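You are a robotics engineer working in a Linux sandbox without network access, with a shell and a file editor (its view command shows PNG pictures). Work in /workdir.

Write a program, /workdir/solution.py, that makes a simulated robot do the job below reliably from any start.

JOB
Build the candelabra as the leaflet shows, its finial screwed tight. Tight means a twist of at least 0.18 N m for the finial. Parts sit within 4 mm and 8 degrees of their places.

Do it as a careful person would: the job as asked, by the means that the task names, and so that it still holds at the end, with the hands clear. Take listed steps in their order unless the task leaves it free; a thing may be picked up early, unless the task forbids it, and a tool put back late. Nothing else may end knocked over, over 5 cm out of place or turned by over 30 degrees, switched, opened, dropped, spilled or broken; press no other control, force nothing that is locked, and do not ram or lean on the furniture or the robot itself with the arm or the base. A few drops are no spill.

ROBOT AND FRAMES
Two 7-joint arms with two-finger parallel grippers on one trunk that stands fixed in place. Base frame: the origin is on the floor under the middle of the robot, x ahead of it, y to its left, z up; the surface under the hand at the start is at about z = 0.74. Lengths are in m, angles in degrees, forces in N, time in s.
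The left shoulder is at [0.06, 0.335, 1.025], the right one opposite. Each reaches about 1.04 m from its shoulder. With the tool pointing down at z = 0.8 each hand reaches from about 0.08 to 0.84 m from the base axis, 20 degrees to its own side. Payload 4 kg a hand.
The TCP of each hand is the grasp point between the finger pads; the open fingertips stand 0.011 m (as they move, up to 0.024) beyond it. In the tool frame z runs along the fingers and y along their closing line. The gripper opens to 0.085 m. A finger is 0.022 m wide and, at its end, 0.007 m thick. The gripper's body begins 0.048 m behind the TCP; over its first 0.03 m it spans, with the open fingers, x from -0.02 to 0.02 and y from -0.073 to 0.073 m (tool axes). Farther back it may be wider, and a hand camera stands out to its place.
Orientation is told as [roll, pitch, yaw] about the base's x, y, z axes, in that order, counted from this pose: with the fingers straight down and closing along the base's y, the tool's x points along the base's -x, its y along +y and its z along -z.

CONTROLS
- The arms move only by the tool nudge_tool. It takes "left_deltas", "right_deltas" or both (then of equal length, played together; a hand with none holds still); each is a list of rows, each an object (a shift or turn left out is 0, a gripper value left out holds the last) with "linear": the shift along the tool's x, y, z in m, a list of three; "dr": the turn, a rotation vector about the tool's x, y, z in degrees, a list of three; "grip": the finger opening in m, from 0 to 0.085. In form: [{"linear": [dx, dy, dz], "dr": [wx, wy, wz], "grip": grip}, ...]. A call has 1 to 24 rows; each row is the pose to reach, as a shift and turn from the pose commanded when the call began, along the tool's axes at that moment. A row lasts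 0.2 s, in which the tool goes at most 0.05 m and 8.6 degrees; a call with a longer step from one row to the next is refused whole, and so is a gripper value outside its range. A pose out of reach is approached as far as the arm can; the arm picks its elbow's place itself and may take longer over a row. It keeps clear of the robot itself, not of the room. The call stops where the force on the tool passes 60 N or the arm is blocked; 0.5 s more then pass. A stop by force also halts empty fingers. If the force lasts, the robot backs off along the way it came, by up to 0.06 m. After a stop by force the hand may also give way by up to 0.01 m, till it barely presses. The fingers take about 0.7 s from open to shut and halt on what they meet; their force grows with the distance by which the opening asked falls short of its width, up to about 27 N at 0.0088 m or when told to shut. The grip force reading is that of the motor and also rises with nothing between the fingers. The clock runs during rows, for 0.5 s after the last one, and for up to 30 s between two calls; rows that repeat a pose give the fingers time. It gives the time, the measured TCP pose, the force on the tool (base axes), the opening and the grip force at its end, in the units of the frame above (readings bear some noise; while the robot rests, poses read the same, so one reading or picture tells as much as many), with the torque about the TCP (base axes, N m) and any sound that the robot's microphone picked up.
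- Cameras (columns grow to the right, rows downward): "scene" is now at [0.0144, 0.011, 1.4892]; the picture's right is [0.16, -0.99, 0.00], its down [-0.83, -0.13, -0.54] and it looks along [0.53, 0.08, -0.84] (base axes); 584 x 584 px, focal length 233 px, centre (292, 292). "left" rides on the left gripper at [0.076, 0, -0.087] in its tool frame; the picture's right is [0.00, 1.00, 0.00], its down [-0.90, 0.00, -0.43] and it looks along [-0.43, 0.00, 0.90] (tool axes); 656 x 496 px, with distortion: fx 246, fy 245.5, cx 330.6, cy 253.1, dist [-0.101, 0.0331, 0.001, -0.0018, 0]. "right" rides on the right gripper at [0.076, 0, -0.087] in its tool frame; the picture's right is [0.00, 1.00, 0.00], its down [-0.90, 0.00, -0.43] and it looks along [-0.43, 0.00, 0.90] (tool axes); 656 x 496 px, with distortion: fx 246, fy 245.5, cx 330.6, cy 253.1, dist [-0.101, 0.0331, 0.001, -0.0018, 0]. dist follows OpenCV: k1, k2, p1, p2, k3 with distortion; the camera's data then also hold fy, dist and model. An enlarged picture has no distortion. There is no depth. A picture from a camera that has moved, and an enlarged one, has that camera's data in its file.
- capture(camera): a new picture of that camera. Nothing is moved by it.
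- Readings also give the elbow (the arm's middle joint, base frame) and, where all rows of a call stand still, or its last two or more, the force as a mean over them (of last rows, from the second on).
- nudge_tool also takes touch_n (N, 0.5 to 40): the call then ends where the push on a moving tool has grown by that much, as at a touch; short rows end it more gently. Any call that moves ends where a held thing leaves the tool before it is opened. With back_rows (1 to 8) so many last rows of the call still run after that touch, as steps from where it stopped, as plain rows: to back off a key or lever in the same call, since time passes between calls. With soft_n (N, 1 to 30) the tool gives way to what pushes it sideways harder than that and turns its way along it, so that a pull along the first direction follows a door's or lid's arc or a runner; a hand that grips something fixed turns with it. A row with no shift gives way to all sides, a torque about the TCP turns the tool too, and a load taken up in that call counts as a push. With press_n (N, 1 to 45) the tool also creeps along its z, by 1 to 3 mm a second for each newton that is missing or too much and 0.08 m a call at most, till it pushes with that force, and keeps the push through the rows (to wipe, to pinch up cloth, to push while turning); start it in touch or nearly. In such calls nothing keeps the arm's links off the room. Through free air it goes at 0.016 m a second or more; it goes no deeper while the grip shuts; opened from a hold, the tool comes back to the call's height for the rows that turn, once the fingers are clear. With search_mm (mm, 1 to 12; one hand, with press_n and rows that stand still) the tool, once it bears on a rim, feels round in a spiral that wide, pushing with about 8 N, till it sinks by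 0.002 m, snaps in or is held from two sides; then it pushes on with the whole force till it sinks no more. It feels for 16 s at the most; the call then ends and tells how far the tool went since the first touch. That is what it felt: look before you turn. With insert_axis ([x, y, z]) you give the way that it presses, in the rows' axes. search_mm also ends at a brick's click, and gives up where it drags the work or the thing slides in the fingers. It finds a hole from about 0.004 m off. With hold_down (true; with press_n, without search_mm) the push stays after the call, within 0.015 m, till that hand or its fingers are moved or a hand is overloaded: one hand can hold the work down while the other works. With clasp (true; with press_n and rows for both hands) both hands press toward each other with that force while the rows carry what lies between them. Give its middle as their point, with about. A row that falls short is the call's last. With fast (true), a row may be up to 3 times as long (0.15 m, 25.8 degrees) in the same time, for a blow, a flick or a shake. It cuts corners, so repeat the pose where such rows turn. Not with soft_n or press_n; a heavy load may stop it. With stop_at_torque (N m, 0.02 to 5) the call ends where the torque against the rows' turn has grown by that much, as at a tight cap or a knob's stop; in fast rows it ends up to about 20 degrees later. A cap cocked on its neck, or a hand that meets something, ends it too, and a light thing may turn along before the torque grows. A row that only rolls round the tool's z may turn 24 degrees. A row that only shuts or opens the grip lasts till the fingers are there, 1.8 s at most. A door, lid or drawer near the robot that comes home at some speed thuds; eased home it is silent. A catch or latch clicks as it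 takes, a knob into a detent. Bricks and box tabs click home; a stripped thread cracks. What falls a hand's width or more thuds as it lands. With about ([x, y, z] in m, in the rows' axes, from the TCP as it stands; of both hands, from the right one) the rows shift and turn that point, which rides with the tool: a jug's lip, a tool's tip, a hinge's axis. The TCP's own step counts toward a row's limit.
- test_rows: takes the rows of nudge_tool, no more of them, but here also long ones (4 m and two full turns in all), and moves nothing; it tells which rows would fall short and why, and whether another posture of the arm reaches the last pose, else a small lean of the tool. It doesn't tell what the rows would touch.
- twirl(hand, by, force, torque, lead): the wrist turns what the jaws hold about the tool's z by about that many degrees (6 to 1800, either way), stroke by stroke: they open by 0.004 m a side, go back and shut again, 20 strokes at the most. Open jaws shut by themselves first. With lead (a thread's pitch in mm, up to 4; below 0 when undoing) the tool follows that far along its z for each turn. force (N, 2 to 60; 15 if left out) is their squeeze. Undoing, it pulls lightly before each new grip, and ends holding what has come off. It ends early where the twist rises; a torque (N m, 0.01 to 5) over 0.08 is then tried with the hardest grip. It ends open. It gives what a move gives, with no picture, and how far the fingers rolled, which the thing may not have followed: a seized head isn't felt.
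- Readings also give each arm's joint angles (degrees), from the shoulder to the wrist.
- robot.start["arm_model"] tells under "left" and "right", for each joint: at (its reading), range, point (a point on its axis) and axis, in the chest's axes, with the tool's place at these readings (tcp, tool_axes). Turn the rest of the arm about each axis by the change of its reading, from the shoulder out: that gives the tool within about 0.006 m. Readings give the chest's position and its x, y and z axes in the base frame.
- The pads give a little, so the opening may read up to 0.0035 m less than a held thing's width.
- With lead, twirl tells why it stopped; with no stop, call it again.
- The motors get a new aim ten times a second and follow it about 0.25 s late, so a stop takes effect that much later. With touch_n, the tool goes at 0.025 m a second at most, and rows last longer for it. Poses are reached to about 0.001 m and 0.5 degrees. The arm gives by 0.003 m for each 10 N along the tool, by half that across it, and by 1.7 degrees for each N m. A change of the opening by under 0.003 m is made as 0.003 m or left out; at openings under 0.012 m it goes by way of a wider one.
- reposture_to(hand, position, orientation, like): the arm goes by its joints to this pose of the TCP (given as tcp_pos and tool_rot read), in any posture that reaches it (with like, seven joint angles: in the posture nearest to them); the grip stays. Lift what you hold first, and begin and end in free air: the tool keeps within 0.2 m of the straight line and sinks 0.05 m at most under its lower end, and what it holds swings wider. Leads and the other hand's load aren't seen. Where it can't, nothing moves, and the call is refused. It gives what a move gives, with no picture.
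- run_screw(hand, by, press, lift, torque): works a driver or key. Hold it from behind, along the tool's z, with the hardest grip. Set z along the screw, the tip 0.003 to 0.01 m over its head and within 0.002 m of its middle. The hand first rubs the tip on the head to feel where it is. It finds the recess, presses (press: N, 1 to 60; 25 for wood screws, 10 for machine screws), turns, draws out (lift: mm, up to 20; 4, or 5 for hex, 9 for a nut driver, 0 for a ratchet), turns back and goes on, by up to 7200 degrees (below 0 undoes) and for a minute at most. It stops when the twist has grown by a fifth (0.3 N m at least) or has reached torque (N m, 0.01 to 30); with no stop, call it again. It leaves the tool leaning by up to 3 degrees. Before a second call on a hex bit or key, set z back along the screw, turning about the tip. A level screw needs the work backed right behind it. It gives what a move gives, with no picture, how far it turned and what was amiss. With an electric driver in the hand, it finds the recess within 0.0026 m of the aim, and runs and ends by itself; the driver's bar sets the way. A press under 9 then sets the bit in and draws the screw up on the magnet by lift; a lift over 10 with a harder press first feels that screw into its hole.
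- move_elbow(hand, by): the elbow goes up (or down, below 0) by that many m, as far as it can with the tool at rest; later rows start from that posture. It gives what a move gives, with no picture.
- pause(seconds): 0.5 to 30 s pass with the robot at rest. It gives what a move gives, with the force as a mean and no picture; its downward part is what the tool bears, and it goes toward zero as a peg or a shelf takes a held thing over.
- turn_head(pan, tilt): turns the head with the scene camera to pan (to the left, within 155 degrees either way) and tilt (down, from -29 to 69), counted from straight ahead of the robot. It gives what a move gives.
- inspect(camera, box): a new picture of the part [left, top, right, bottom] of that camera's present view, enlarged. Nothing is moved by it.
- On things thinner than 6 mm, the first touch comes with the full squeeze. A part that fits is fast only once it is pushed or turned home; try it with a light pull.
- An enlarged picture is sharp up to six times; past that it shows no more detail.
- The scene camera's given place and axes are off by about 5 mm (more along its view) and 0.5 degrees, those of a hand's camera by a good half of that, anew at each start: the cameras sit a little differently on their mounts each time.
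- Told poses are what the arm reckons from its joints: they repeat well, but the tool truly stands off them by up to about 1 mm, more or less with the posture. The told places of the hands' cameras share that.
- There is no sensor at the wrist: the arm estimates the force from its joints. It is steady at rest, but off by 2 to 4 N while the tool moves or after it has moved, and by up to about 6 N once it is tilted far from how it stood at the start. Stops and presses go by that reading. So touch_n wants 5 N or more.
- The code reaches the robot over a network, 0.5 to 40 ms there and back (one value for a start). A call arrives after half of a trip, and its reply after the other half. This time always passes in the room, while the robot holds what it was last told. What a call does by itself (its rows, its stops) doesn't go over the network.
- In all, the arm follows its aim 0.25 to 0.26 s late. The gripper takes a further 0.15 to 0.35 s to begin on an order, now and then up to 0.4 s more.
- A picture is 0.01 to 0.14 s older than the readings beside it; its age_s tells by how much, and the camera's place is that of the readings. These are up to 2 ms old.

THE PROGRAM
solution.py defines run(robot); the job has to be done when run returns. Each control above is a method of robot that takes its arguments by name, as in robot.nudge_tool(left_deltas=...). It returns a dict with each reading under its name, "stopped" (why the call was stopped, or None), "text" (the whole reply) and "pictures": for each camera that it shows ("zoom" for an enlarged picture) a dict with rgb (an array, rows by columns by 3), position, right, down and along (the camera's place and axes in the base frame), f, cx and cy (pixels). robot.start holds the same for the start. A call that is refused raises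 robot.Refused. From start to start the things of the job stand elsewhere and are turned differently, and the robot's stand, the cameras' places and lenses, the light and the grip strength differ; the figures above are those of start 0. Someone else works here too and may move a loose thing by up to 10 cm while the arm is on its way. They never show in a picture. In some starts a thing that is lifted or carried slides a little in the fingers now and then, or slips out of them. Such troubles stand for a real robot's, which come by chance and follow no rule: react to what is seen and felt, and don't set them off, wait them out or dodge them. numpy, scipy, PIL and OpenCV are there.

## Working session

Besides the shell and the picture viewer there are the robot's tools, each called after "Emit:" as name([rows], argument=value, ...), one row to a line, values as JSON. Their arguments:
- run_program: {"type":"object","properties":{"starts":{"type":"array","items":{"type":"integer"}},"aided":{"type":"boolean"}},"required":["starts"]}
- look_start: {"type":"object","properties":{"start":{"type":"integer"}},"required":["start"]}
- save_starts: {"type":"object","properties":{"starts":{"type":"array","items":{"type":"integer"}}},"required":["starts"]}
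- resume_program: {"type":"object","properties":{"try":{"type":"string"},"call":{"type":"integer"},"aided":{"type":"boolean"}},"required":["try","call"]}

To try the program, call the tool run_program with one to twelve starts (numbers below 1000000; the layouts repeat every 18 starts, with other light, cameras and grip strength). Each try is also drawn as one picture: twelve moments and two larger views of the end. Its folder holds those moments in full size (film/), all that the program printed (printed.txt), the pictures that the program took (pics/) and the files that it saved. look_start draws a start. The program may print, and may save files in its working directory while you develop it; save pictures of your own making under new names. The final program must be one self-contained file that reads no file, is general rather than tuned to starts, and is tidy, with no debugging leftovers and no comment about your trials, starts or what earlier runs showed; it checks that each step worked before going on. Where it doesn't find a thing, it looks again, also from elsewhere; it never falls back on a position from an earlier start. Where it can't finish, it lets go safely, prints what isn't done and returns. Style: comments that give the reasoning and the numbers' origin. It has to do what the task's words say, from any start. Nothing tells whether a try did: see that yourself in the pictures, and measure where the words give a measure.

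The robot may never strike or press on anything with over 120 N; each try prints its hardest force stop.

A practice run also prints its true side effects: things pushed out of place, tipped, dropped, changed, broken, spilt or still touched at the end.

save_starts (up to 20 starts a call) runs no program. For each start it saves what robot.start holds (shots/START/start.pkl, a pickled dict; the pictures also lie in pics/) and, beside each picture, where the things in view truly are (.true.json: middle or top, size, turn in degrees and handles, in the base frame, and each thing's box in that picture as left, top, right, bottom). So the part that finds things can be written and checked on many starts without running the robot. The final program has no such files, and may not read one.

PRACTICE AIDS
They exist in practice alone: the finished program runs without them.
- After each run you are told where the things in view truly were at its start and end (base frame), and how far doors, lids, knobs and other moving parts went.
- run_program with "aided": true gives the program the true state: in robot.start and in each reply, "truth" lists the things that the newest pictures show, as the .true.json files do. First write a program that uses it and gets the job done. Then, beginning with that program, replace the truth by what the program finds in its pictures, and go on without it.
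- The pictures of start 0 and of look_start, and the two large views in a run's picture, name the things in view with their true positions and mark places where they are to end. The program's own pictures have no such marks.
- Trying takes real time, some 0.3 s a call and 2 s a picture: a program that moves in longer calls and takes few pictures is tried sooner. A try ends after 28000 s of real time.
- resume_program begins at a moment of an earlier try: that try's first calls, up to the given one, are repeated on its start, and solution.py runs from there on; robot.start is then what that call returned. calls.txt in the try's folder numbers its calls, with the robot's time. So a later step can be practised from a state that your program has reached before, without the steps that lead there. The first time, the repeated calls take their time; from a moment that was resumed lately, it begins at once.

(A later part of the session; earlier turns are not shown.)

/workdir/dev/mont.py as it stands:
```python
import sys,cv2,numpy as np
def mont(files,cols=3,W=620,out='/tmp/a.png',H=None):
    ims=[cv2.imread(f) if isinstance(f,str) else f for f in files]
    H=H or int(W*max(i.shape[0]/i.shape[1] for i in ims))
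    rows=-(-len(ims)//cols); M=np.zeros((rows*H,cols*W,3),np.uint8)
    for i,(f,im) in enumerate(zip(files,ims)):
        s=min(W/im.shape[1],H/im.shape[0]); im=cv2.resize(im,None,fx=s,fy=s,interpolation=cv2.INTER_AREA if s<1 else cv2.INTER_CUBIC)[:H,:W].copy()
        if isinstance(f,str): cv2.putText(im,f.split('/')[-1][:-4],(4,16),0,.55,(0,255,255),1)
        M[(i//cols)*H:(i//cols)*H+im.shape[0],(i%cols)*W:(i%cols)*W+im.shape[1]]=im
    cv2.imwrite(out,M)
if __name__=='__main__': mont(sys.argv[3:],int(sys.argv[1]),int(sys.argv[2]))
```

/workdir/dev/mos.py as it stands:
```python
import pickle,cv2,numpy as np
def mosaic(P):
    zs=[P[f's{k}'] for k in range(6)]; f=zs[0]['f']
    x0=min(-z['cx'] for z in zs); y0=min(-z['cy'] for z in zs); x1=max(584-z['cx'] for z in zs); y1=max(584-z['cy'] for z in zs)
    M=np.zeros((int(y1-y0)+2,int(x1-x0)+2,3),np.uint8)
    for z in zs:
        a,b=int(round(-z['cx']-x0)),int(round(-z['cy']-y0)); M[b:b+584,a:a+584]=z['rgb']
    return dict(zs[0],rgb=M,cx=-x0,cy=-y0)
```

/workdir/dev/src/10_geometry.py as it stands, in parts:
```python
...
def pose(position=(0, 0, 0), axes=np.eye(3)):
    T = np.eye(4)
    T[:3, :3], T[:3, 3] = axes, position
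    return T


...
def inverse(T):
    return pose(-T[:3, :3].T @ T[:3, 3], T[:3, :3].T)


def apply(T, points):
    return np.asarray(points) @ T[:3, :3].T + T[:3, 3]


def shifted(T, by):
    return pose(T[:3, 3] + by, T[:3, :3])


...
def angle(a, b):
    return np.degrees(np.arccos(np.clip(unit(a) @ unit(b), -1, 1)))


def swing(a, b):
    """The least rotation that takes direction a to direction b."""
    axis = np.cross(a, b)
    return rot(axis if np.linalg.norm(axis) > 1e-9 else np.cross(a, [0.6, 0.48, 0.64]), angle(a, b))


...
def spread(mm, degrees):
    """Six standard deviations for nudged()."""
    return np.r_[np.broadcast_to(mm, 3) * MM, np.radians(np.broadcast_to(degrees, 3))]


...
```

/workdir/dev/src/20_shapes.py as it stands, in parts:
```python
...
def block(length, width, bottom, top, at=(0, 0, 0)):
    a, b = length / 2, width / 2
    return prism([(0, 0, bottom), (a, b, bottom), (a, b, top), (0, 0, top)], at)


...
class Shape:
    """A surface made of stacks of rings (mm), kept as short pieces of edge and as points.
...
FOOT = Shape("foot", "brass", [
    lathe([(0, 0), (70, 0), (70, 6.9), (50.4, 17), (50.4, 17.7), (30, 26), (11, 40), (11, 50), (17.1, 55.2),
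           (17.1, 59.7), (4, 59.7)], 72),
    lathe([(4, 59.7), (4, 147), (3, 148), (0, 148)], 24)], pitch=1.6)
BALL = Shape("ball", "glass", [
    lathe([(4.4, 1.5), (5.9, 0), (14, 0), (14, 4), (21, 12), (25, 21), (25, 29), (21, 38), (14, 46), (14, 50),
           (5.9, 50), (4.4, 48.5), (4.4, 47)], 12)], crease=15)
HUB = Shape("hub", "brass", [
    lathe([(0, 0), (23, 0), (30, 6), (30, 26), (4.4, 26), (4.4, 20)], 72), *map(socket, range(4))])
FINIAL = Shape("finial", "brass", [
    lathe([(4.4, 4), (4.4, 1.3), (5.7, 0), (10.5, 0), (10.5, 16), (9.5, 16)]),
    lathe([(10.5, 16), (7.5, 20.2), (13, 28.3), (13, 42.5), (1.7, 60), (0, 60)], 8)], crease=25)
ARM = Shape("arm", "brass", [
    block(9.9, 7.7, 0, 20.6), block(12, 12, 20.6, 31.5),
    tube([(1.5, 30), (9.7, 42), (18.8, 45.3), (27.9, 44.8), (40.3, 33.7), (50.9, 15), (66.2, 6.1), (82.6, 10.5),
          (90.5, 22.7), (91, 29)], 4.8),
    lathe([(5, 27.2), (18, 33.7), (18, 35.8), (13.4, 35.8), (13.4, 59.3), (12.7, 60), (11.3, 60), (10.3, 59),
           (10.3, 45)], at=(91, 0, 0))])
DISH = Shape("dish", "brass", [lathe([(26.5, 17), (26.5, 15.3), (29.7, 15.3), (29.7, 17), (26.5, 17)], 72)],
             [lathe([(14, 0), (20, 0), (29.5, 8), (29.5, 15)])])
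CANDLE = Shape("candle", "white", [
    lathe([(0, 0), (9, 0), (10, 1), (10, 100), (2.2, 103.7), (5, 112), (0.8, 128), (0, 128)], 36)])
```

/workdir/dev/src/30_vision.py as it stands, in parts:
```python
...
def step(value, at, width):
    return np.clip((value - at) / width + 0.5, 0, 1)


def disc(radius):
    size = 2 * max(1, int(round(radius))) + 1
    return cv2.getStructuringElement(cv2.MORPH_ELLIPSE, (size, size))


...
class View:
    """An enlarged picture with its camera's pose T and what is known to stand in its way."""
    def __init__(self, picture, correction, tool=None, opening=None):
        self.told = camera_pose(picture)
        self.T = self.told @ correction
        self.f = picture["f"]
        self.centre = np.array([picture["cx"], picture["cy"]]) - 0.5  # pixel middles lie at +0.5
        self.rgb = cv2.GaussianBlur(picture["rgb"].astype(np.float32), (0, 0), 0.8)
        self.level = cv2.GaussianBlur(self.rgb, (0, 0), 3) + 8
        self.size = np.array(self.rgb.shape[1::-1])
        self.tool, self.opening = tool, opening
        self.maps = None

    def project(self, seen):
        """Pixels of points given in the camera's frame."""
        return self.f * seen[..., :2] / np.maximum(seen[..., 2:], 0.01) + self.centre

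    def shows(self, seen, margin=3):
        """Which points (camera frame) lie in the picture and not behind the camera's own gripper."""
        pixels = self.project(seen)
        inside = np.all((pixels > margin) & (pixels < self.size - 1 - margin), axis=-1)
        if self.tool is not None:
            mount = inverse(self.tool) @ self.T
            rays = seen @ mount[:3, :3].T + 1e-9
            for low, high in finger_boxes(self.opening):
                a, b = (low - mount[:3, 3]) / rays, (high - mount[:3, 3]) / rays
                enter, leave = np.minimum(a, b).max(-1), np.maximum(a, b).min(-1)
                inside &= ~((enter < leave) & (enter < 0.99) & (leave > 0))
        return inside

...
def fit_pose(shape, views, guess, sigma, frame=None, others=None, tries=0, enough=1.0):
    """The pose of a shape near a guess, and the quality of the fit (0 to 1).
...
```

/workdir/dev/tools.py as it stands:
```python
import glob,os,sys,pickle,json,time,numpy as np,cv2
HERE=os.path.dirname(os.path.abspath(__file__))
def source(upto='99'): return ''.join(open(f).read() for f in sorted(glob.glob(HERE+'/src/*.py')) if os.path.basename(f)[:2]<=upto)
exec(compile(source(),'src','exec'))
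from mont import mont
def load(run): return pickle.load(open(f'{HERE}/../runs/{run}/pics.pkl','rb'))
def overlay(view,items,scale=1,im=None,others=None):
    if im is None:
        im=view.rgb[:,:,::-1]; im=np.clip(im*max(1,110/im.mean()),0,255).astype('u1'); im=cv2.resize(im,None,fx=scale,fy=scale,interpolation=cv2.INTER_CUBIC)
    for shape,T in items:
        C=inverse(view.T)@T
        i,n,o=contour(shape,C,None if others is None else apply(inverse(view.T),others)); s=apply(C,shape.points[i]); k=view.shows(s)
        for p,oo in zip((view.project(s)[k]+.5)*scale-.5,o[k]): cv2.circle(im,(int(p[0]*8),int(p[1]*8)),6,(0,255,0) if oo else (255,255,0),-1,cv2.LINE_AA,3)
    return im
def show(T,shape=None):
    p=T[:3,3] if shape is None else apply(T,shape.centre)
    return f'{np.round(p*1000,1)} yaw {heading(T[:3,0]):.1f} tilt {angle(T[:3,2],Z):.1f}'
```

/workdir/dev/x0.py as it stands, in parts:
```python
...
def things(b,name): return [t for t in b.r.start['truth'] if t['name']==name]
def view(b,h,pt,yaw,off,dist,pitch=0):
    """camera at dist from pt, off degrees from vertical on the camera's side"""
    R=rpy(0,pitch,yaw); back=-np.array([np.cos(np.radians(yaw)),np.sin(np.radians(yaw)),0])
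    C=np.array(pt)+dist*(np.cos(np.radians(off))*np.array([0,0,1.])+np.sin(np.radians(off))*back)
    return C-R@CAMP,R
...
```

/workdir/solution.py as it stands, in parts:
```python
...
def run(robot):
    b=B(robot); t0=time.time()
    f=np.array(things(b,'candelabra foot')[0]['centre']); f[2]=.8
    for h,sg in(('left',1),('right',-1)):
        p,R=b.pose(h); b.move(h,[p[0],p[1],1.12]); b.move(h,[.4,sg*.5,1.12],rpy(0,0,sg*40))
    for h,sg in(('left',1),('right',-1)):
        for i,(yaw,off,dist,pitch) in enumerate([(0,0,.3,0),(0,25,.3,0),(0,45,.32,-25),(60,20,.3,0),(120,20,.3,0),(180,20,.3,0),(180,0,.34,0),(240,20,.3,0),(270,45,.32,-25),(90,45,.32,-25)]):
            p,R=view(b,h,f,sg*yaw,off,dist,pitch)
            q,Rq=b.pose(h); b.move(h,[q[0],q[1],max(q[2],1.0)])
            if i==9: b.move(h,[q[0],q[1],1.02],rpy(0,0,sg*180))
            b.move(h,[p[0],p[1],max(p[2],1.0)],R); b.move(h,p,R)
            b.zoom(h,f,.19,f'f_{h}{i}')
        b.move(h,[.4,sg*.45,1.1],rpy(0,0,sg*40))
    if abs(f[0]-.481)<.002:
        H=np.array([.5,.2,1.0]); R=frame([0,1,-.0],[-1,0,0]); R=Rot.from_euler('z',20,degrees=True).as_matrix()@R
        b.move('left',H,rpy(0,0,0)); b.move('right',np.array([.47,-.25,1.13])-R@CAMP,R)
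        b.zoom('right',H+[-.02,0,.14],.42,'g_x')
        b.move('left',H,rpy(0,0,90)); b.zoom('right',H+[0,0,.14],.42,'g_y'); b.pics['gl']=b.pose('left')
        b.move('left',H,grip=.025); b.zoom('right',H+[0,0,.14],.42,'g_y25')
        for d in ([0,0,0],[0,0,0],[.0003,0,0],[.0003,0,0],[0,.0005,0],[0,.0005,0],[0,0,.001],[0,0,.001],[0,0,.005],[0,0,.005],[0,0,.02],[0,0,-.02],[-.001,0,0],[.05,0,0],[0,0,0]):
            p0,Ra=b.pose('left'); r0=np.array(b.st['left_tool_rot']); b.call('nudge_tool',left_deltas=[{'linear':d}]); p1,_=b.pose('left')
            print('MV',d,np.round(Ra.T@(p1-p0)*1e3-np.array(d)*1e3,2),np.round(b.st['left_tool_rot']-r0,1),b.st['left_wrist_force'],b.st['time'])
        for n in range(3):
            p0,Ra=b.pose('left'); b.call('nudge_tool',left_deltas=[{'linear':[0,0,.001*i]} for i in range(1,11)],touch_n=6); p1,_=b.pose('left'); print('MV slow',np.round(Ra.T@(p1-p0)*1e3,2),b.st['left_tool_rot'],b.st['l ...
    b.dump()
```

View /tmp/a.png

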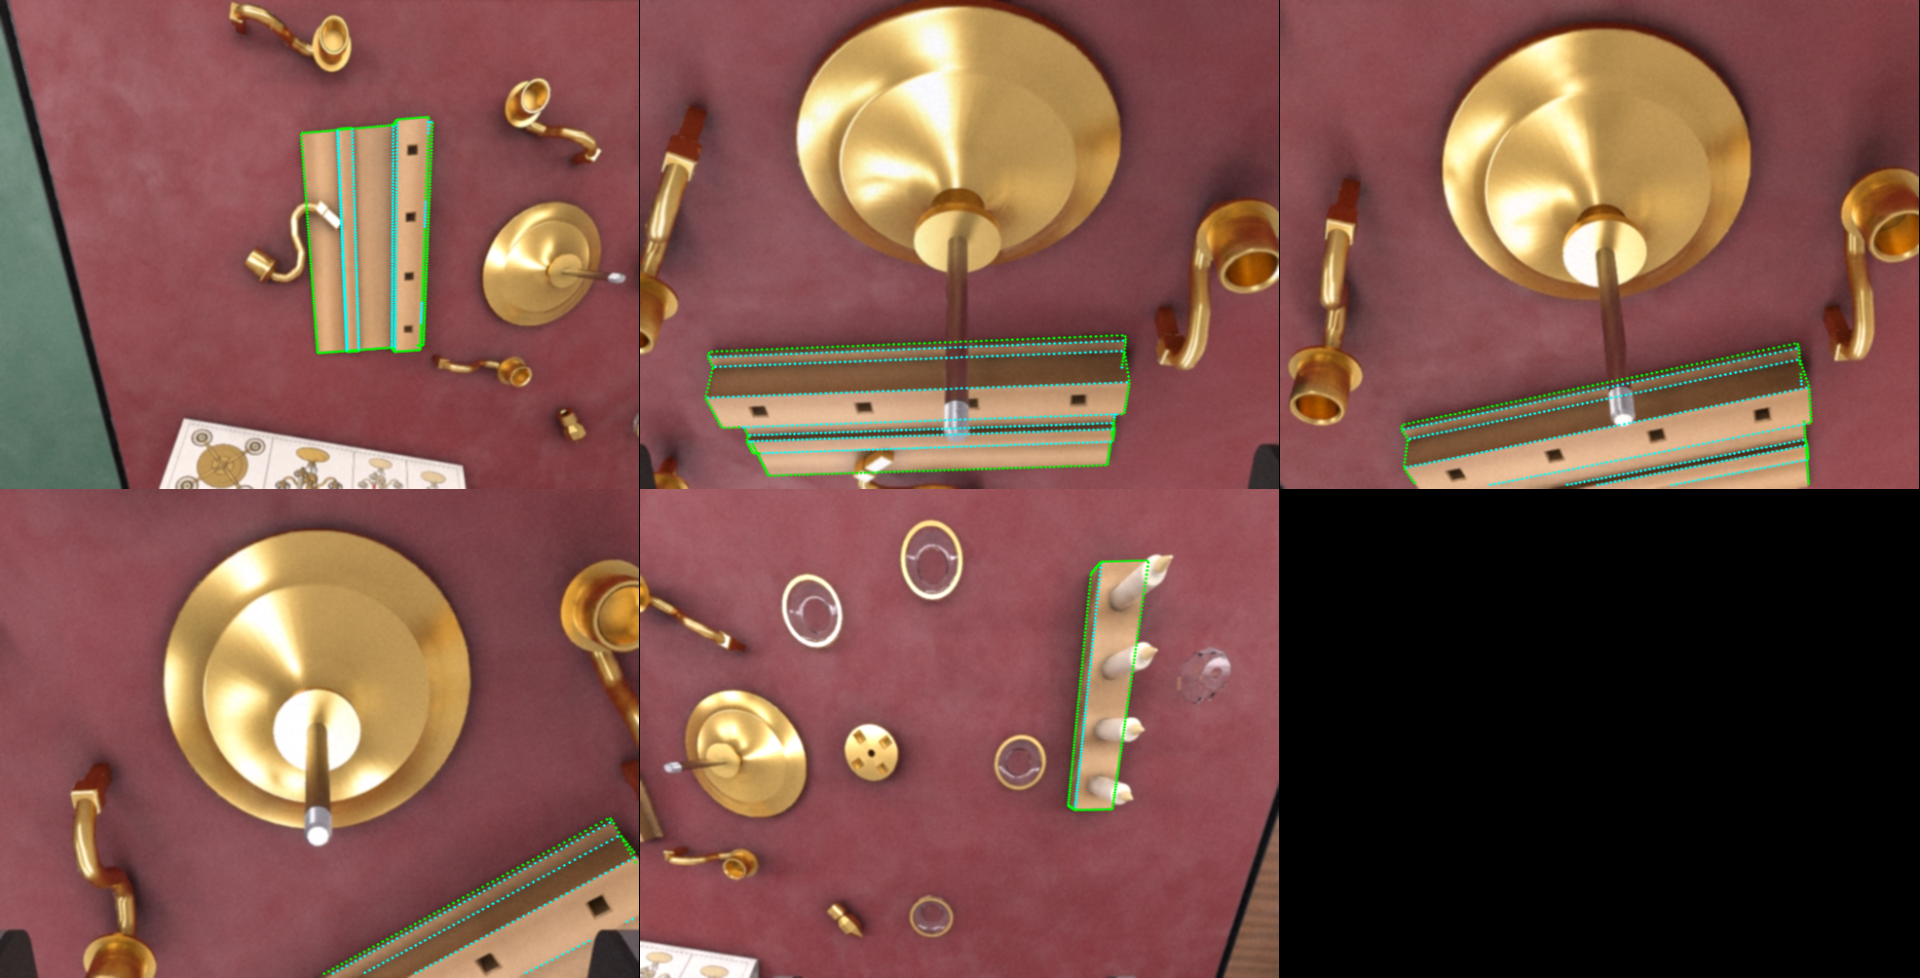

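```bash
cd /workdir/dev; cat > t8.py <<'E'
from tools import *
from scipy.optimize import least_squares
ims=[]
for s in (0,2,4,5,8,12,13):
    S=pickle.load(open(f'../shots/{s}/start.pkl','rb'))
    try: z=load(f'006_start{s}')['scene']
    except: continue
    rgb=z['rgb'].astype(float); v=View(z,np.eye(4))
    ims.append(cv2.resize(z['rgb'][60:420,80:520,::-1],None,fx=1.45,fy=1.45))
    l=rgb.min(2); m=((l>0.7*np.percentile(l[100:300,300:480],95))&(rgb.max(2)-l<.2*l)).astype('u1'); m=cv2.morphologyEx(m,cv2.MORPH_CLOSE,np.ones((3,3)))
    n,lab,st,c=cv2.connectedComponentsWithStats(m)
    k=np.bincount(lab[170:230,350:420].ravel())[1:].argmax()+1
    cs=cv2.convexHull(np.argwhere(lab==k)[:,::-1].astype('i4'))
    for e in np.arange(1,30):
        q=cv2.approxPolyDP(cs,e,True)
        if len(q)<=4: break
    q=q[:,0].astype(float); o=np.argsort(q[:,1]); top=q[o[:2]]; bot=q[o[2:]]; q=np.r_[bot[np.argsort(bot[:,0])],top[np.argsort(top[:,0])]]
    def f(p):
        x,y,a,W,H,t=p; T=pose((x,y,.74),rot(Z,a)); up=np.array([np.sin(np.radians(t)),0,np.cos(np.radians(t))])*H
        return (v.project(apply(inverse(v.T)@T,[Y*W/2,-Y*W/2,Y*W/2+up,-Y*W/2+up]))-q).ravel()
    r=least_squares(f,[.75,-.2,0,.4,.3,30]); print(s,np.round(r.x,3),round(r.cost,1))
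mont(ims,3,640)
E
python3 t8.py
```

```text
2 [ 0.858  0.192 -4.689  1.729  0.327 11.606] 775.7Traceback (most recent call last):
  File "/workdir/dev/t8.py", line 21, in <module>
    r=least_squares(f,[.75,-.2,0,.4,.3,30]); print(s,np.round(r.x,3),round(r.cost,1))
    return func(*args, **kwargs)
    vector_fun = VectorFunction(
        fun_wrapped,
    ...<6 lines>...
        workers=workers
    )
    self._update_fun()
    ~~~~~~~~~~~~~~~~^^
    self.f = self.fun_wrapped(xp_copy(self.x))
             ~~~~~~~~~~~~~~~~^^^^^^^^^^^^^^^^^
    return np.atleast_1d(self.fun(x))
                         ~~~~~~~~^^^
    return self.f(x, *self.args, **self.kwargs)
           ~~~~~~^^^^^^^^^^^^^^^^^^^^^^^^^^^^^^
  File "/workdir/dev/t8.py", line 20, in f
    return (v.project(apply(inverse(v.T)@T,[Y*W/2,-Y*W/2,Y*W/2+up,-Y*W/2+up]))-q).ravel()
            ~~~~~~~~~~~~~~~~~~~~~~~~~~~~~~~~~~~~~~~~~~~~~~~~~~~~~~~~~~~~~~~~~~^~
ValueError: operands could not be broadcast together with shapes (4,2) (6,2) 
```

View /tmp/a.png

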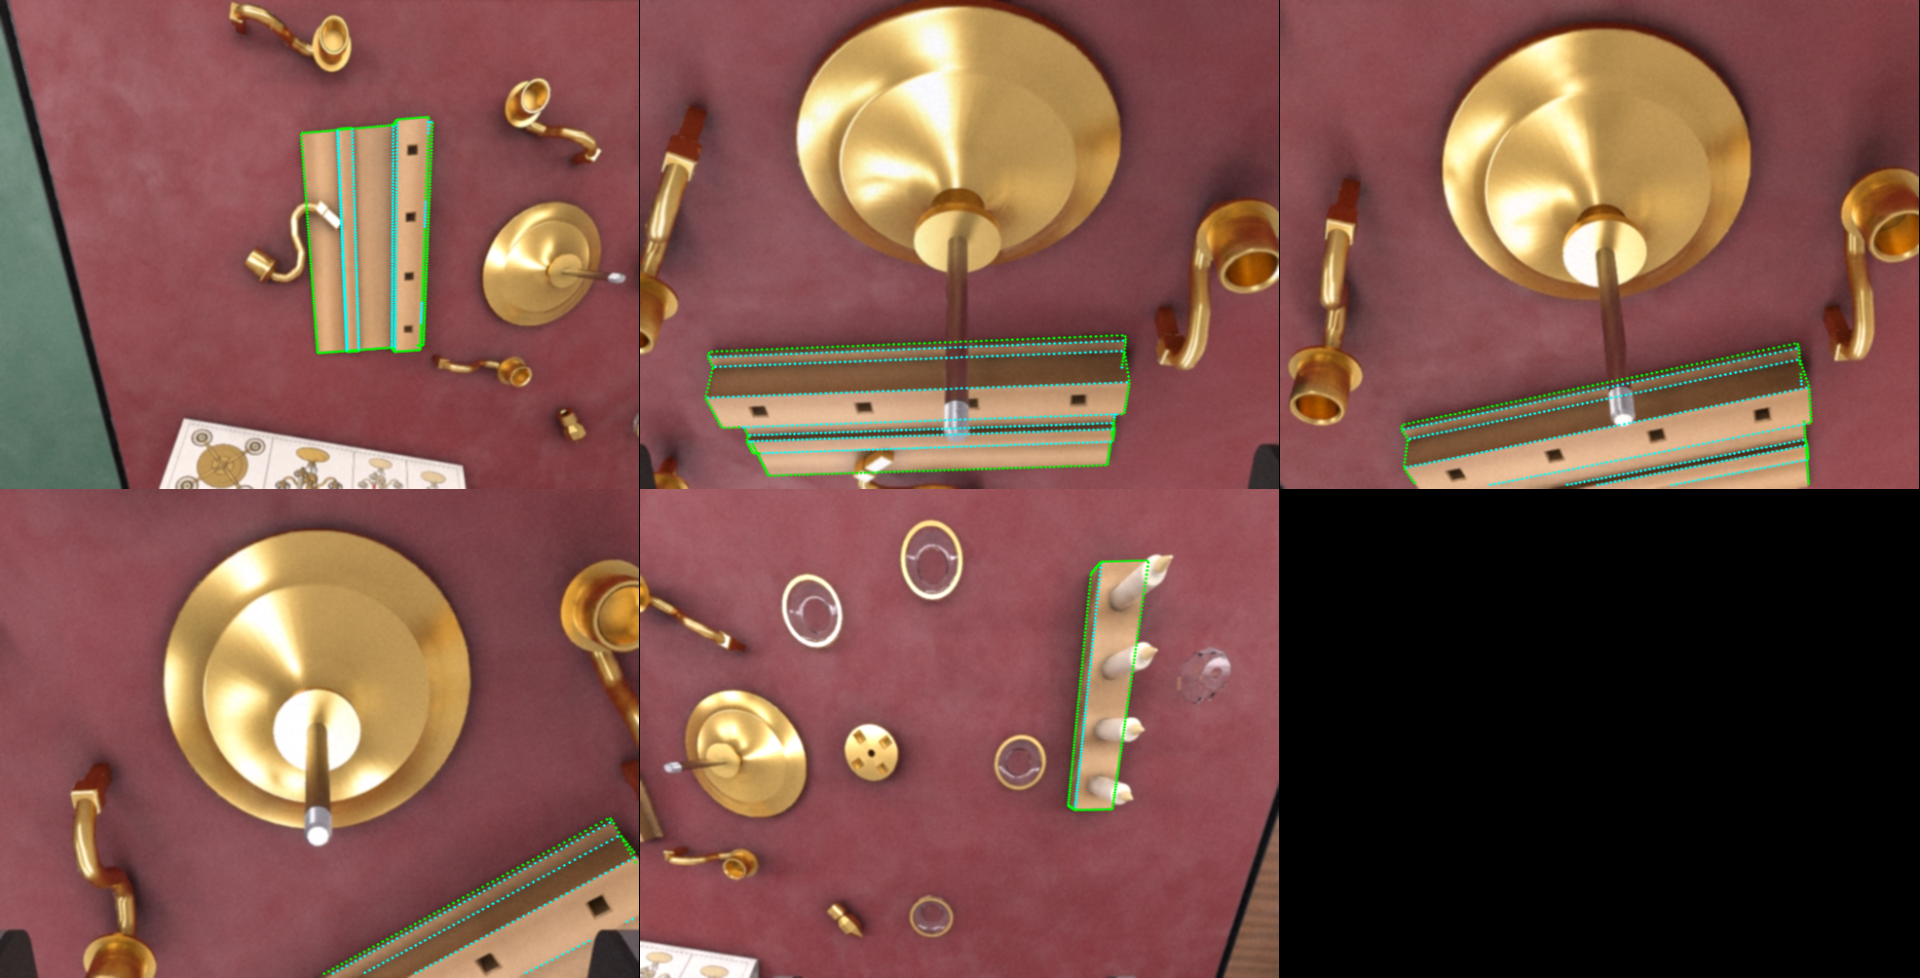

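```bash
cd /workdir/dev; cat > t8.py <<'E'
from tools import *
ims=[]
for s in (5,4):
    z=load(f'006_start{s}')['scene']; ims.append(cv2.resize(z['rgb'][100:300,280:520,::-1],None,fx=3,fy=3,interpolation=cv2.INTER_CUBIC))
cv2.imwrite('/tmp/a.png',np.hstack(ims))
E
python3 t8.py
```

```text
(no output)
```

View /tmp/a.png

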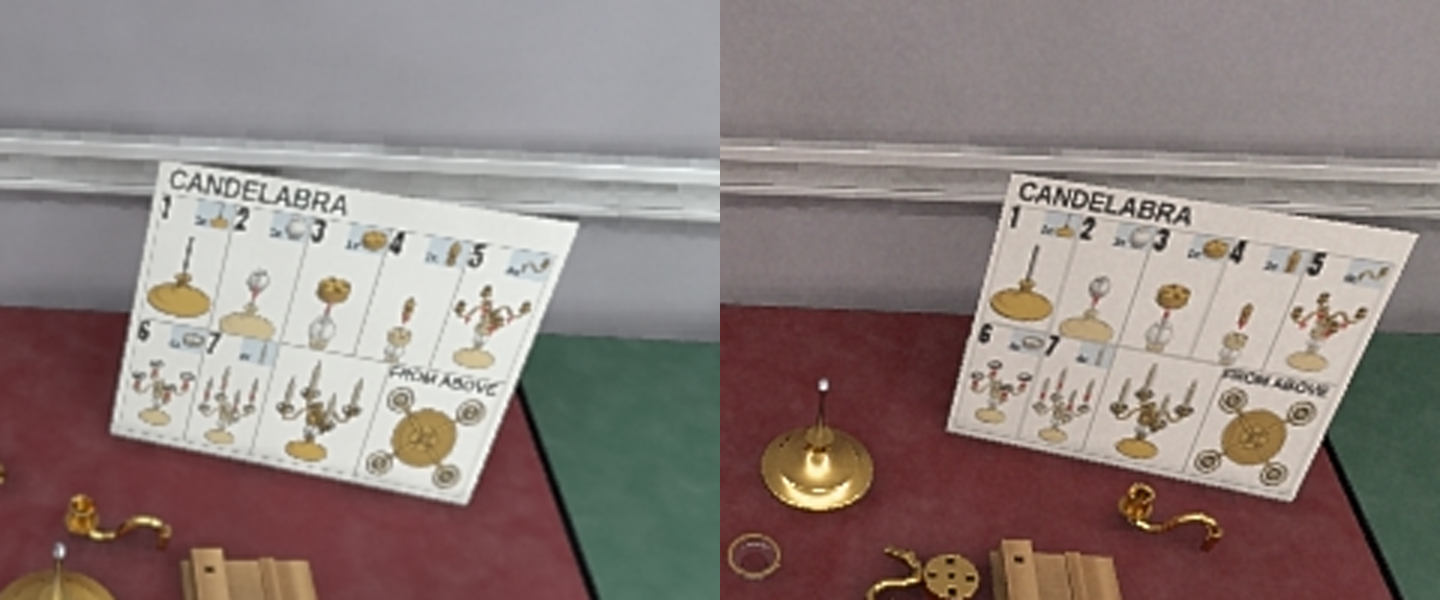

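```bash
cd /workdir/dev; cat > t8.py <<'E'
from tools import *
from scipy.optimize import least_squares
for s,q in ((5,[(110,433),(468,504),(159,162),(579,222)]),(4,[(947-720,430),(1293-720,501),(1011-720,173),(1419-720,232)])):
    v=View(load(f'006_start{s}')['scene'],np.eye(4)); q=(np.array(q)+.5)/3-.5+(280,100)
    def f(p):
        x,y,a,W,H,t=p; T=pose((x,y,.742),rot(Z,a)); up=np.array([np.sin(np.radians(t)),0,np.cos(np.radians(t))])*H
        return (v.project(apply(inverse(v.T)@T,[Y*W/2,-Y*W/2,Y*W/2+up,-Y*W/2+up]))-q).ravel()
    r=least_squares(f,[.75,-.2,0,.4,.3,30]); print(s,np.round(r.x,3),round(r.cost,1))
E
python3 t8.py
```

```text
5 [  0.697  -0.247 -11.173   0.427   0.305  30.574] 0.1
4 [  0.72   -0.399 -11.986   0.423   0.302  30.783] 0.2
```

```bash
cd /workdir/dev; python3 - <<'E'
s=open('src/20_shapes.py').read()
s+='''
# The things that are no part of the candelabra, and must stay where they are.
RACK = Shape("rack", "wood", [block(240, 140, 0, 4), block(240, 32, 4, 26, (0, 44.6, 0)),
                              block(240, 15.5, 4, 9, (0, -23.4, 0))], pitch=2)
BLOCK = Shape("block", "wood", [block(230, 44, 0, 31)], pitch=2)
LEAFLET = Shape("leaflet", "white", [block(3, 424, 0, 302) @ rot(Y, 30).T],
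                [np.array([[(a, 212, z), (b, 212, z), (b, -212, z), (a, -212, z)] for a, b, z in
                           ((220, 0, 0), (155, 150, 262))])], pitch=4)
'''
open('src/20_shapes.py','w').write(s)
E
cat > t9.py <<'E'
from tools import *
from mos import mosaic
import matplotlib; matplotlib.use('Agg'); import matplotlib.pyplot as plt
fig,ax=plt.subplots(2,3,figsize=(19,11))
for a,s in zip(ax.ravel(),(1,5,8,13,14,16)):
    m=mosaic(load(f'006_start{s}')); rgb=cv2.GaussianBlur(m['rgb'].astype('f4'),(0,0),1)[300:900]+4
    u=np.log(rgb[...,1]/rgb[...,2]); v=np.log(rgb[...,0]/rgb[...,1]); u0,v0=np.median(u),np.median(v)
    a.hist2d((u-u0).ravel(),(v-v0).ravel(),200,[[-.3,1.5],[-1,.8]],norm=matplotlib.colors.LogNorm()); a.set_title(f'{s} {u0:.2f} {v0:.2f} {np.median(rgb,(0,1))}'); a.grid()
plt.tight_layout(); plt.savefig('/tmp/a.png',dpi=80)
E
python3 t9.py || echo FAIL
```

```text
FAILTraceback (most recent call last):
  File "/workdir/dev/t9.py", line 3, in <module>
    import matplotlib; matplotlib.use('Agg'); import matplotlib.pyplot as plt
    ^^^^^^^^^^^^^^^^^
ModuleNotFoundError: No module named 'matplotlib'
```

```bash
cd /workdir/dev; cat > t9.py <<'E'
from tools import *
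from mos import mosaic
ims=[]
for s in (1,5,8,13,14,16):
    m=mosaic(load(f'006_start{s}')); rgb=cv2.GaussianBlur(m['rgb'].astype('f4'),(0,0),1)[300:900]+4
    u=np.log(rgb[...,1]/rgb[...,2]); v=np.log(rgb[...,0]/rgb[...,1]); u0,v0=np.median(u),np.median(v)
    H=np.histogram2d((v-v0).ravel(),(u-u0).ravel(),(300,400),[[-1,.5],[-.4,1.6]])[0]
    im=cv2.applyColorMap(np.clip(np.log1p(H)*40,0,255).astype('u1'),cv2.COLORMAP_JET)
    for k in range(0,400,40): cv2.line(im,(k,0),(k,300),(128,128,128)); cv2.putText(im,f'{k/200-.4:.1f}',(k,10),0,.33,(255,255,255))
    for k in range(0,300,40): cv2.line(im,(0,k),(400,k),(128,128,128)); cv2.putText(im,f'{k/200-1:.1f}',(0,k),0,.33,(255,255,255))
    print(s,round(u0,2),round(v0,2),np.median(rgb,(0,1)).round()); ims.append(im)
mont(ims,3,520)
E
python3 t9.py
```

```text
1 -0.11 0.54 [116.  67.  74.]
5 -0.05 0.56 [134.  76.  79.]
8 0.04 0.64 [106.  58.  56.]
13 0.02 0.61 [157.  86.  83.]
14 -0.01 0.64 [52. 30. 30.]
16 -0.03 0.61 [126.  69.  70.]
```

View /tmp/a.png

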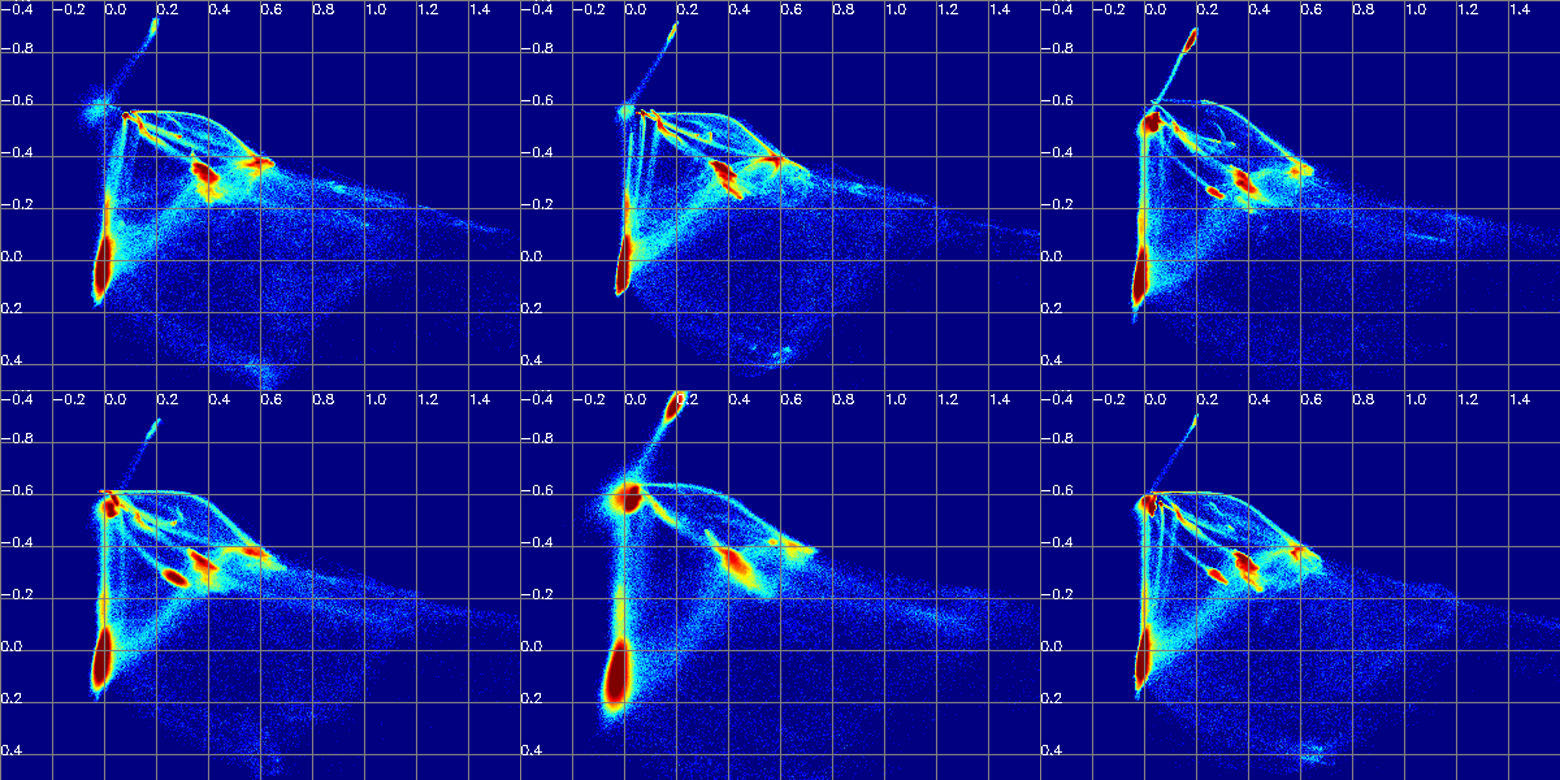

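```bash
cd /workdir/dev; cat > src/40_search.py <<'E'


# ---------------------------------------------------------------- searching pictures for things

def mosaic(tiles):
    """One picture from equally enlarged parts of one view, their exposures evened out."""
    corners = -np.array([(t["cy"], t["cx"]) for t in tiles])
    origin = corners.min(0)
    corners = np.round(corners - origin).astype(int)
    height, width = tiles[0]["rgb"].shape[:2]
    whole = np.zeros((*(corners.max(0) + (height, width)), 3), np.float32)
    for tile, (top, left) in zip(tiles, corners):
        part = whole[top:top + height, left:left + width]
        shared = (part[..., 0] > 0) & (tile["rgb"][..., 0] > 0)
        gain = np.median(part[shared, 0] / tile["rgb"][shared, 0]) if shared.any() else 1
        part[:] = tile["rgb"] * gain
    return dict(tiles[0], rgb=whole, cy=-origin[0], cx=-origin[1])


def colour_maps(view):
    """How much (0 to 1) each pixel looks like each stuff.

    Logarithms of colour ratios, counted from those of the red table, depend neither on the light
    nor on the camera's cast. In (yellow, pale): table (0, 0), wood (0.4, 0.33), white (0.1, 0.57),
    brass (0.6 and more, 0.38), and brass that mirrors the table (0.6, -0.4).
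    """
    red, green, blue = np.log(view.rgb + 4).transpose(2, 0, 1)
    yellow, pale = green - blue, green - red
    table = (pale < -0.4) & (abs(yellow) < 0.2) & (abs(pale + 0.6) < 0.25)
    if table.mean() < 0.02:
        table = pale <= np.percentile(pale, 2)
    yellow, pale, light = (c - np.median(c[table]) for c in (yellow, pale, green))
    white = step(pale, 0.42, 0.1) * step(-yellow, -0.3, 0.1) * step(light, 0.35, 0.2)
    brass = np.max([step(yellow + pale, 0.85, 0.1) * step(yellow, 0.25, 0.1), step(yellow, 0.56, 0.1),
                    step(yellow - 1.2 * pale, 0.35, 0.15) * step(yellow, 0.2, 0.1)], axis=0)
    wood = step(yellow, 0.27, 0.1) * (1 - brass) * (1 - white)
    solid = np.max([step(yellow, 0.22, 0.2), white], axis=0)
    # Cut glass hardly tints the table behind it, but its facets break it up into specks.
    fine = 1.5 * MM * view.f / (view.T[2, 3] - TABLE)
    specks = sum(abs(c - cv2.GaussianBlur(c, (0, 0), fine)) for c in (light, pale))
    specks = cv2.GaussianBlur(specks, (0, 0), fine)
    glass = step(specks - np.median(specks[table]), 0.025, 0.05) * (1 - cv2.dilate(step(yellow, 0.2, 0.1), disc(2 * fine)))
    maps = dict(brass=np.maximum(brass, white * step(light, 0.8, 0.3)), gilt=solid, white=white, wood=wood, glass=glass,
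                table=(1 - solid) * step(-pale, -0.2, 0.1))
    return {name: m.astype(np.float32) for name, m in maps.items()}


def resting(shape, up, yaw, xy=(0, 0)):
    """The pose of a shape that lies on the table with its middle over xy and its own direction `up` on top."""
    R = rot(Z, yaw) @ swing(up, Z)
    middle = R @ shape.centre
    return pose((xy[0] - middle[0], xy[1] - middle[1], TABLE - (shape.cloud @ R[2]).min()), R)


class Finder:
    """Searches one view for things. What is found is struck out, so that it isn't taken for another."""

    def __init__(self, view):
        self.view, self.maps = view, colour_maps(view)
        self.known = np.zeros_like(self.maps["table"])
        self.seen_from = inverse(view.T)

    def pixels(self, points):
        return self.view.project(apply(self.seen_from, points))

    def scale(self, point):
        """Pixels to the metre there."""
        return self.view.f / max(apply(self.seen_from, point)[2], 0.01)

    def table_outline(self):
        """The corners (x, y) of the largest stretch of bare table."""
        bare = cv2.morphologyEx((self.maps["table"] > 0.5).astype(np.uint8), cv2.MORPH_OPEN, disc(4))
        border = max(cv2.findContours(bare, cv2.RETR_EXTERNAL, cv2.CHAIN_APPROX_SIMPLE)[0], key=cv2.contourArea)
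        return cv2.convexHull(self.view.on_plane(border[:, 0], TABLE)[:, :2].astype(np.float32))

    def stencil(self, shape, T, shrink):
        """A shape's silhouette in the picture shrunk by a factor, and the place of its first pixel."""
        pixels = (self.pixels(apply(T, shape.skin)) + 0.5) / shrink - 0.5
        corner = np.floor(pixels.min(0)).astype(int) - 4
        fine = np.round((pixels - corner) * 2 + 0.5).astype(int)
        mask = np.zeros(2 * (fine.max(0)[::-1] // 2 + 5), np.float32)
        mask[fine[:, 1], fine[:, 0]] = 1
        mask = cv2.morphologyEx(mask, cv2.MORPH_CLOSE, np.ones((3, 3)))
        return cv2.resize(mask, None, fx=0.5, fy=0.5, interpolation=cv2.INTER_AREA), corner

    @staticmethod
    def weights(mask):
        """Positive inside a silhouette and negative just outside it; a perfect match sums to 1."""
        rim = mask - cv2.GaussianBlur(mask, (0, 0), 1.8)
        return 0.7 * rim / np.sum(rim * mask) + 0.3 * mask / np.sum(mask ** 2)

    def shrunk(self, shape, point):
        """The map of a shape's stuff at about 1.5 of its pitches to the pixel, with a blank border."""
        shrink = max(1, int(round(1.5 * shape.pitch * self.scale(point))))
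        if (shape.stuff, shrink) not in self.small:
            whole = self.maps[shape.stuff] * (1 - self.known)
            small = cv2.resize(whole, None, fx=1 / shrink, fy=1 / shrink, interpolation=cv2.INTER_AREA)
            self.small[shape.stuff, shrink] = small
        return self.small[shape.stuff, shrink], shrink

    def scores(self, shape, T, reach=0):
        """How well the colours agree with a shape at T and at shifts of up to `reach` small pixels."""
        small, shrink = self.shrunk(shape, apply(T, shape.centre))
        mask, corner = self.stencil(shape, T, shrink)
        shift = np.float32([[1, 0, reach - corner[0]], [0, 1, reach - corner[1]]])
        part = cv2.warpAffine(small, shift, tuple(np.array(mask.shape[::-1]) + 2 * reach), flags=cv2.INTER_NEAREST)
        return cv2.matchTemplate(part, self.weights(mask), cv2.TM_CCORR)

    def strike(self, shape, T):
        points = apply(T, shape.cloud)
        if not self.view.shows(apply(self.seen_from, points)).any():
            return
        mask = np.zeros(self.known.shape, np.uint8)
        radius = int(np.ceil(2 * shape.pitch * self.scale(points.mean(0))))
        for u, v in np.round(np.clip(self.pixels(points), -9999, 9999)).astype(int):
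            cv2.circle(mask, (int(u), int(v)), radius, 1, -1)
        if shape.stuff == "wood":  # parts may lie on it
            self.maps["wood"] *= 1 - mask
        else:
            self.known = np.maximum(self.known, mask)
        self.small = {}

    def candidates(self, shape, table, number):
        """The best matches of a shape's resting poses, tried square by square of the table."""
        self.small = {}
        side = max(0.1, shape.radius)
        low, high = table.min((0, 1)), table.max((0, 1))
        found = []
        for xy in itertools.product(*(np.arange(a + side / 2, b + side / 2, side) for a, b in zip(low, high))):
            point = np.r_[xy, TABLE + shape.centre[2]]
            small, shrink = self.shrunk(shape, point)
            scale = self.scale(point) / shrink
            u, v = np.round(self.pixels(point) / shrink).astype(int)
            near = int((0.6 * side + 0.5 * shape.radius) * scale)
            if small[max(v - near, 0):max(v + near, 0), max(u - near, 0):max(u + near, 0)].sum() < (0.012 * scale) ** 2:
                continue
            reach = int(0.6 * side * scale)
            for up, yaws in shape.rests:
                for yaw in yaws:
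                    T = resting(shape, up, yaw, xy)
                    _, score, _, best = cv2.minMaxLoc(self.scores(shape, T, reach))
                    middle = apply(T, shape.centre)
                    there = self.view.on_plane(self.pixels(middle) + (np.array(best) - reach) * shrink, middle[2])
                    if score > 0.2 and cv2.pointPolygonTest(table, tuple(there[:2]), True) > -0.02:
                        found.append((score, shifted(T, there - middle)))
        chosen = []
        for score, T in sorted(found, key=lambda f: -f[0]):
            ends = apply(T, shape.marks)
            if len(chosen) < number and all(np.abs(ends - other).max() > 0.2 * shape.radius for _, other in chosen):
                chosen.append((T, ends))
        return [T for T, _ in chosen]

    def find(self, shape, count, table):
        """Up to `count` things of a shape, the best first, as (pose, merit)."""
        fits = []
        for T in self.candidates(shape, table, 4 + shape.choices * count):
            fits.append(fit_pose(shape, [self.view], T, shape.unrest))
        found = []
        while fits and len(found) < count:
            merits = [quality * float(self.scores(shape, T, 1).max()) for T, quality in fits]
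            best = int(np.argmax(merits))
            if merits[best] < 0.02:
                break
            found.append((fits.pop(best)[0], merits[best]))
            self.strike(shape, found[-1][0])
        return found
E
python3 - <<'E'
s=open('src/30_vision.py').read()
s=s.replace('''    def shows(self''','''    def on_plane(self, pixels, height):
        """Where the rays through pixels meet a level plane."""
        flat = (np.asarray(pixels) - self.centre) / self.f
        rays = flat @ self.T[:3, :2].T + self.T[:3, 2]
        return self.T[:3, 3] + rays * (height - self.T[2, 3]) / np.minimum(rays[..., 2:], -0.1)

    def shows(self''').replace("        self.maps = None\n","")
open('src/30_vision.py','w').write(s)
s=open('src/20_shapes.py').read()
s=s.replace('DISH = Shape("dish", "brass"','DISH = Shape("dish", "gilt"')
s+='''
ROUND = range(0, 360, 15)
for S, rests, unrest, choices, marks in [
        (FOOT, [(Z, [0])], spread((5, 5, 0.3), 0.1), 1, [0, 0, 0]),
        (BALL, [(Z, [0, 10, 20])], spread((4, 4, 0.5), (0.3, 0.3, 8)), 3, [0, 0, 0]),
        (HUB, [(Z, range(0, 90, 15))], spread((4, 4, 0.5), (0.3, 0.3, 10)), 3, [(30, 0, 0)]),
        (FINIAL, [(Z, [0]), (rot(Z, 22.5) @ X, ROUND)], spread((4, 4, 0.5), (5, 5, 10)), 6, [(0, 0, 0), (0, 0, 60)]),
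        (ARM, [(Z, ROUND), (Y, ROUND), (-Y, ROUND)], spread(4, 10), 10, [(0, 0, 0), (91, 0, 60)]),
        (DISH, [(Z, [0])], spread((4, 4, 0.5), 0.3), 2, [0, 0, 0]),
        (CANDLE, [(Z, [0]), (X, ROUND)], spread(4, (1, 1, 5)), 4, [(0, 0, 0), (0, 0, 128)]),
        (RACK, [(Z, range(0, 360, 6))], spread((5, 5, 0.5), (0.1, 0.1, 3)), 4, [(120, 0, 0)]),
        (BLOCK, [(Z, range(0, 180, 5))], spread((5, 5, 0.5), (0.1, 0.1, 3)), 2, [(115, 0, 0)]),
        (LEAFLET, [(Z, range(-60, 61, 4))], spread((8, 8, 0.5), (0.1, 0.1, 3)), 1, [(0, 200, 0)])]:
    S.rests, S.unrest, S.choices, S.marks = rests, unrest, choices, np.array(marks) * MM
'''
open('src/20_shapes.py','w').write(s)
E
cat > t10.py <<'E'
from tools import *
NAMES={'foot':'candelabra foot','ball':'crystal ball','hub':'arm hub','arm':'candle arm','dish':'drip dish','candle':'taper candle','finial':'finial'}
def truth(s): return json.load(open(glob.glob(f'{HERE}/../shots/{s%18}/pics/*scene.true.json')[0]))['things']
ims=[]
for s in map(int,sys.argv[1:]):
    P=load(f'006_start{s}'); v=View(mosaic([P[f's{k}'] for k in range(6)]),np.eye(4)); t=time.time(); F=Finder(v); tab=F.table_outline(); items=[]; tr=truth(s); line=f'{s}:'
    maps={k:m.copy() for k,m in F.maps.items()}
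    for S,n in((LEAFLET,1),(RACK,1),(BLOCK,1),(FOOT,1),(CANDLE,4),(HUB,1),(DISH,4),(ARM,4),(FINIAL,1),(BALL,1)):
        t0=time.time(); r=F.find(S,n,tab); line+=f'\n  {S.name}[{time.time()-t0:.1f}s]'
        for T,m in r:
            items.append((S,T)); line+=f' {m:.2f}'
            c=[x for x in tr if x['name']==NAMES.get(S.name)]
            if c:
                p=apply(T,S.centre); x=min(c,key=lambda x:np.linalg.norm(x['centre']-p)); line+=f'({np.linalg.norm(x["centre"]-p)*1e3:.0f}mm'+(f',t{angle(T[:3,2],Z):.0f}/{x["tilt"]:.0f}' if S is ARM else '')+')'
    print(line.replace('\n ',''))
    im=overlay(v,items); cv2.polylines(im,[F.pixels(np.c_[tab[:,0],np.full(len(tab),TABLE)]).astype('i4')],True,(255,0,0),2); ims.append(im)
    if len(sys.argv)==2: ims+=[(np.dstack([maps['white'],maps['brass'],maps['wood']])*255).astype('u1'),(np.dstack([maps['table'],maps['glass'],maps['gilt']])*255).astype('u1')]
mont(ims,2,950)
E
python3 t10.py 13
```

```text
13: leaflet[1.0s] 0.07 rack[9.3s] 0.39 block[3.0s] 0.37 foot[0.3s] 0.60(5mm) candle[1.6s] 0.43(4mm) 0.31(6mm) 0.18(25mm) 0.16(511mm) hub[0.5s] 0.46(6mm) dish[0.2s] 0.75(4mm) 0.72(8mm) 0.69(4mm) 0.69(4mm) arm[5.1s] 0.45(8mm,t3/3) 0.43(11mm,t77/78) 0.38(16mm,t1/1) 0.19(21mm,t8/7) finial[0.6s] 0.24(5mm) ball[0.3s] 0.19(7mm)
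```

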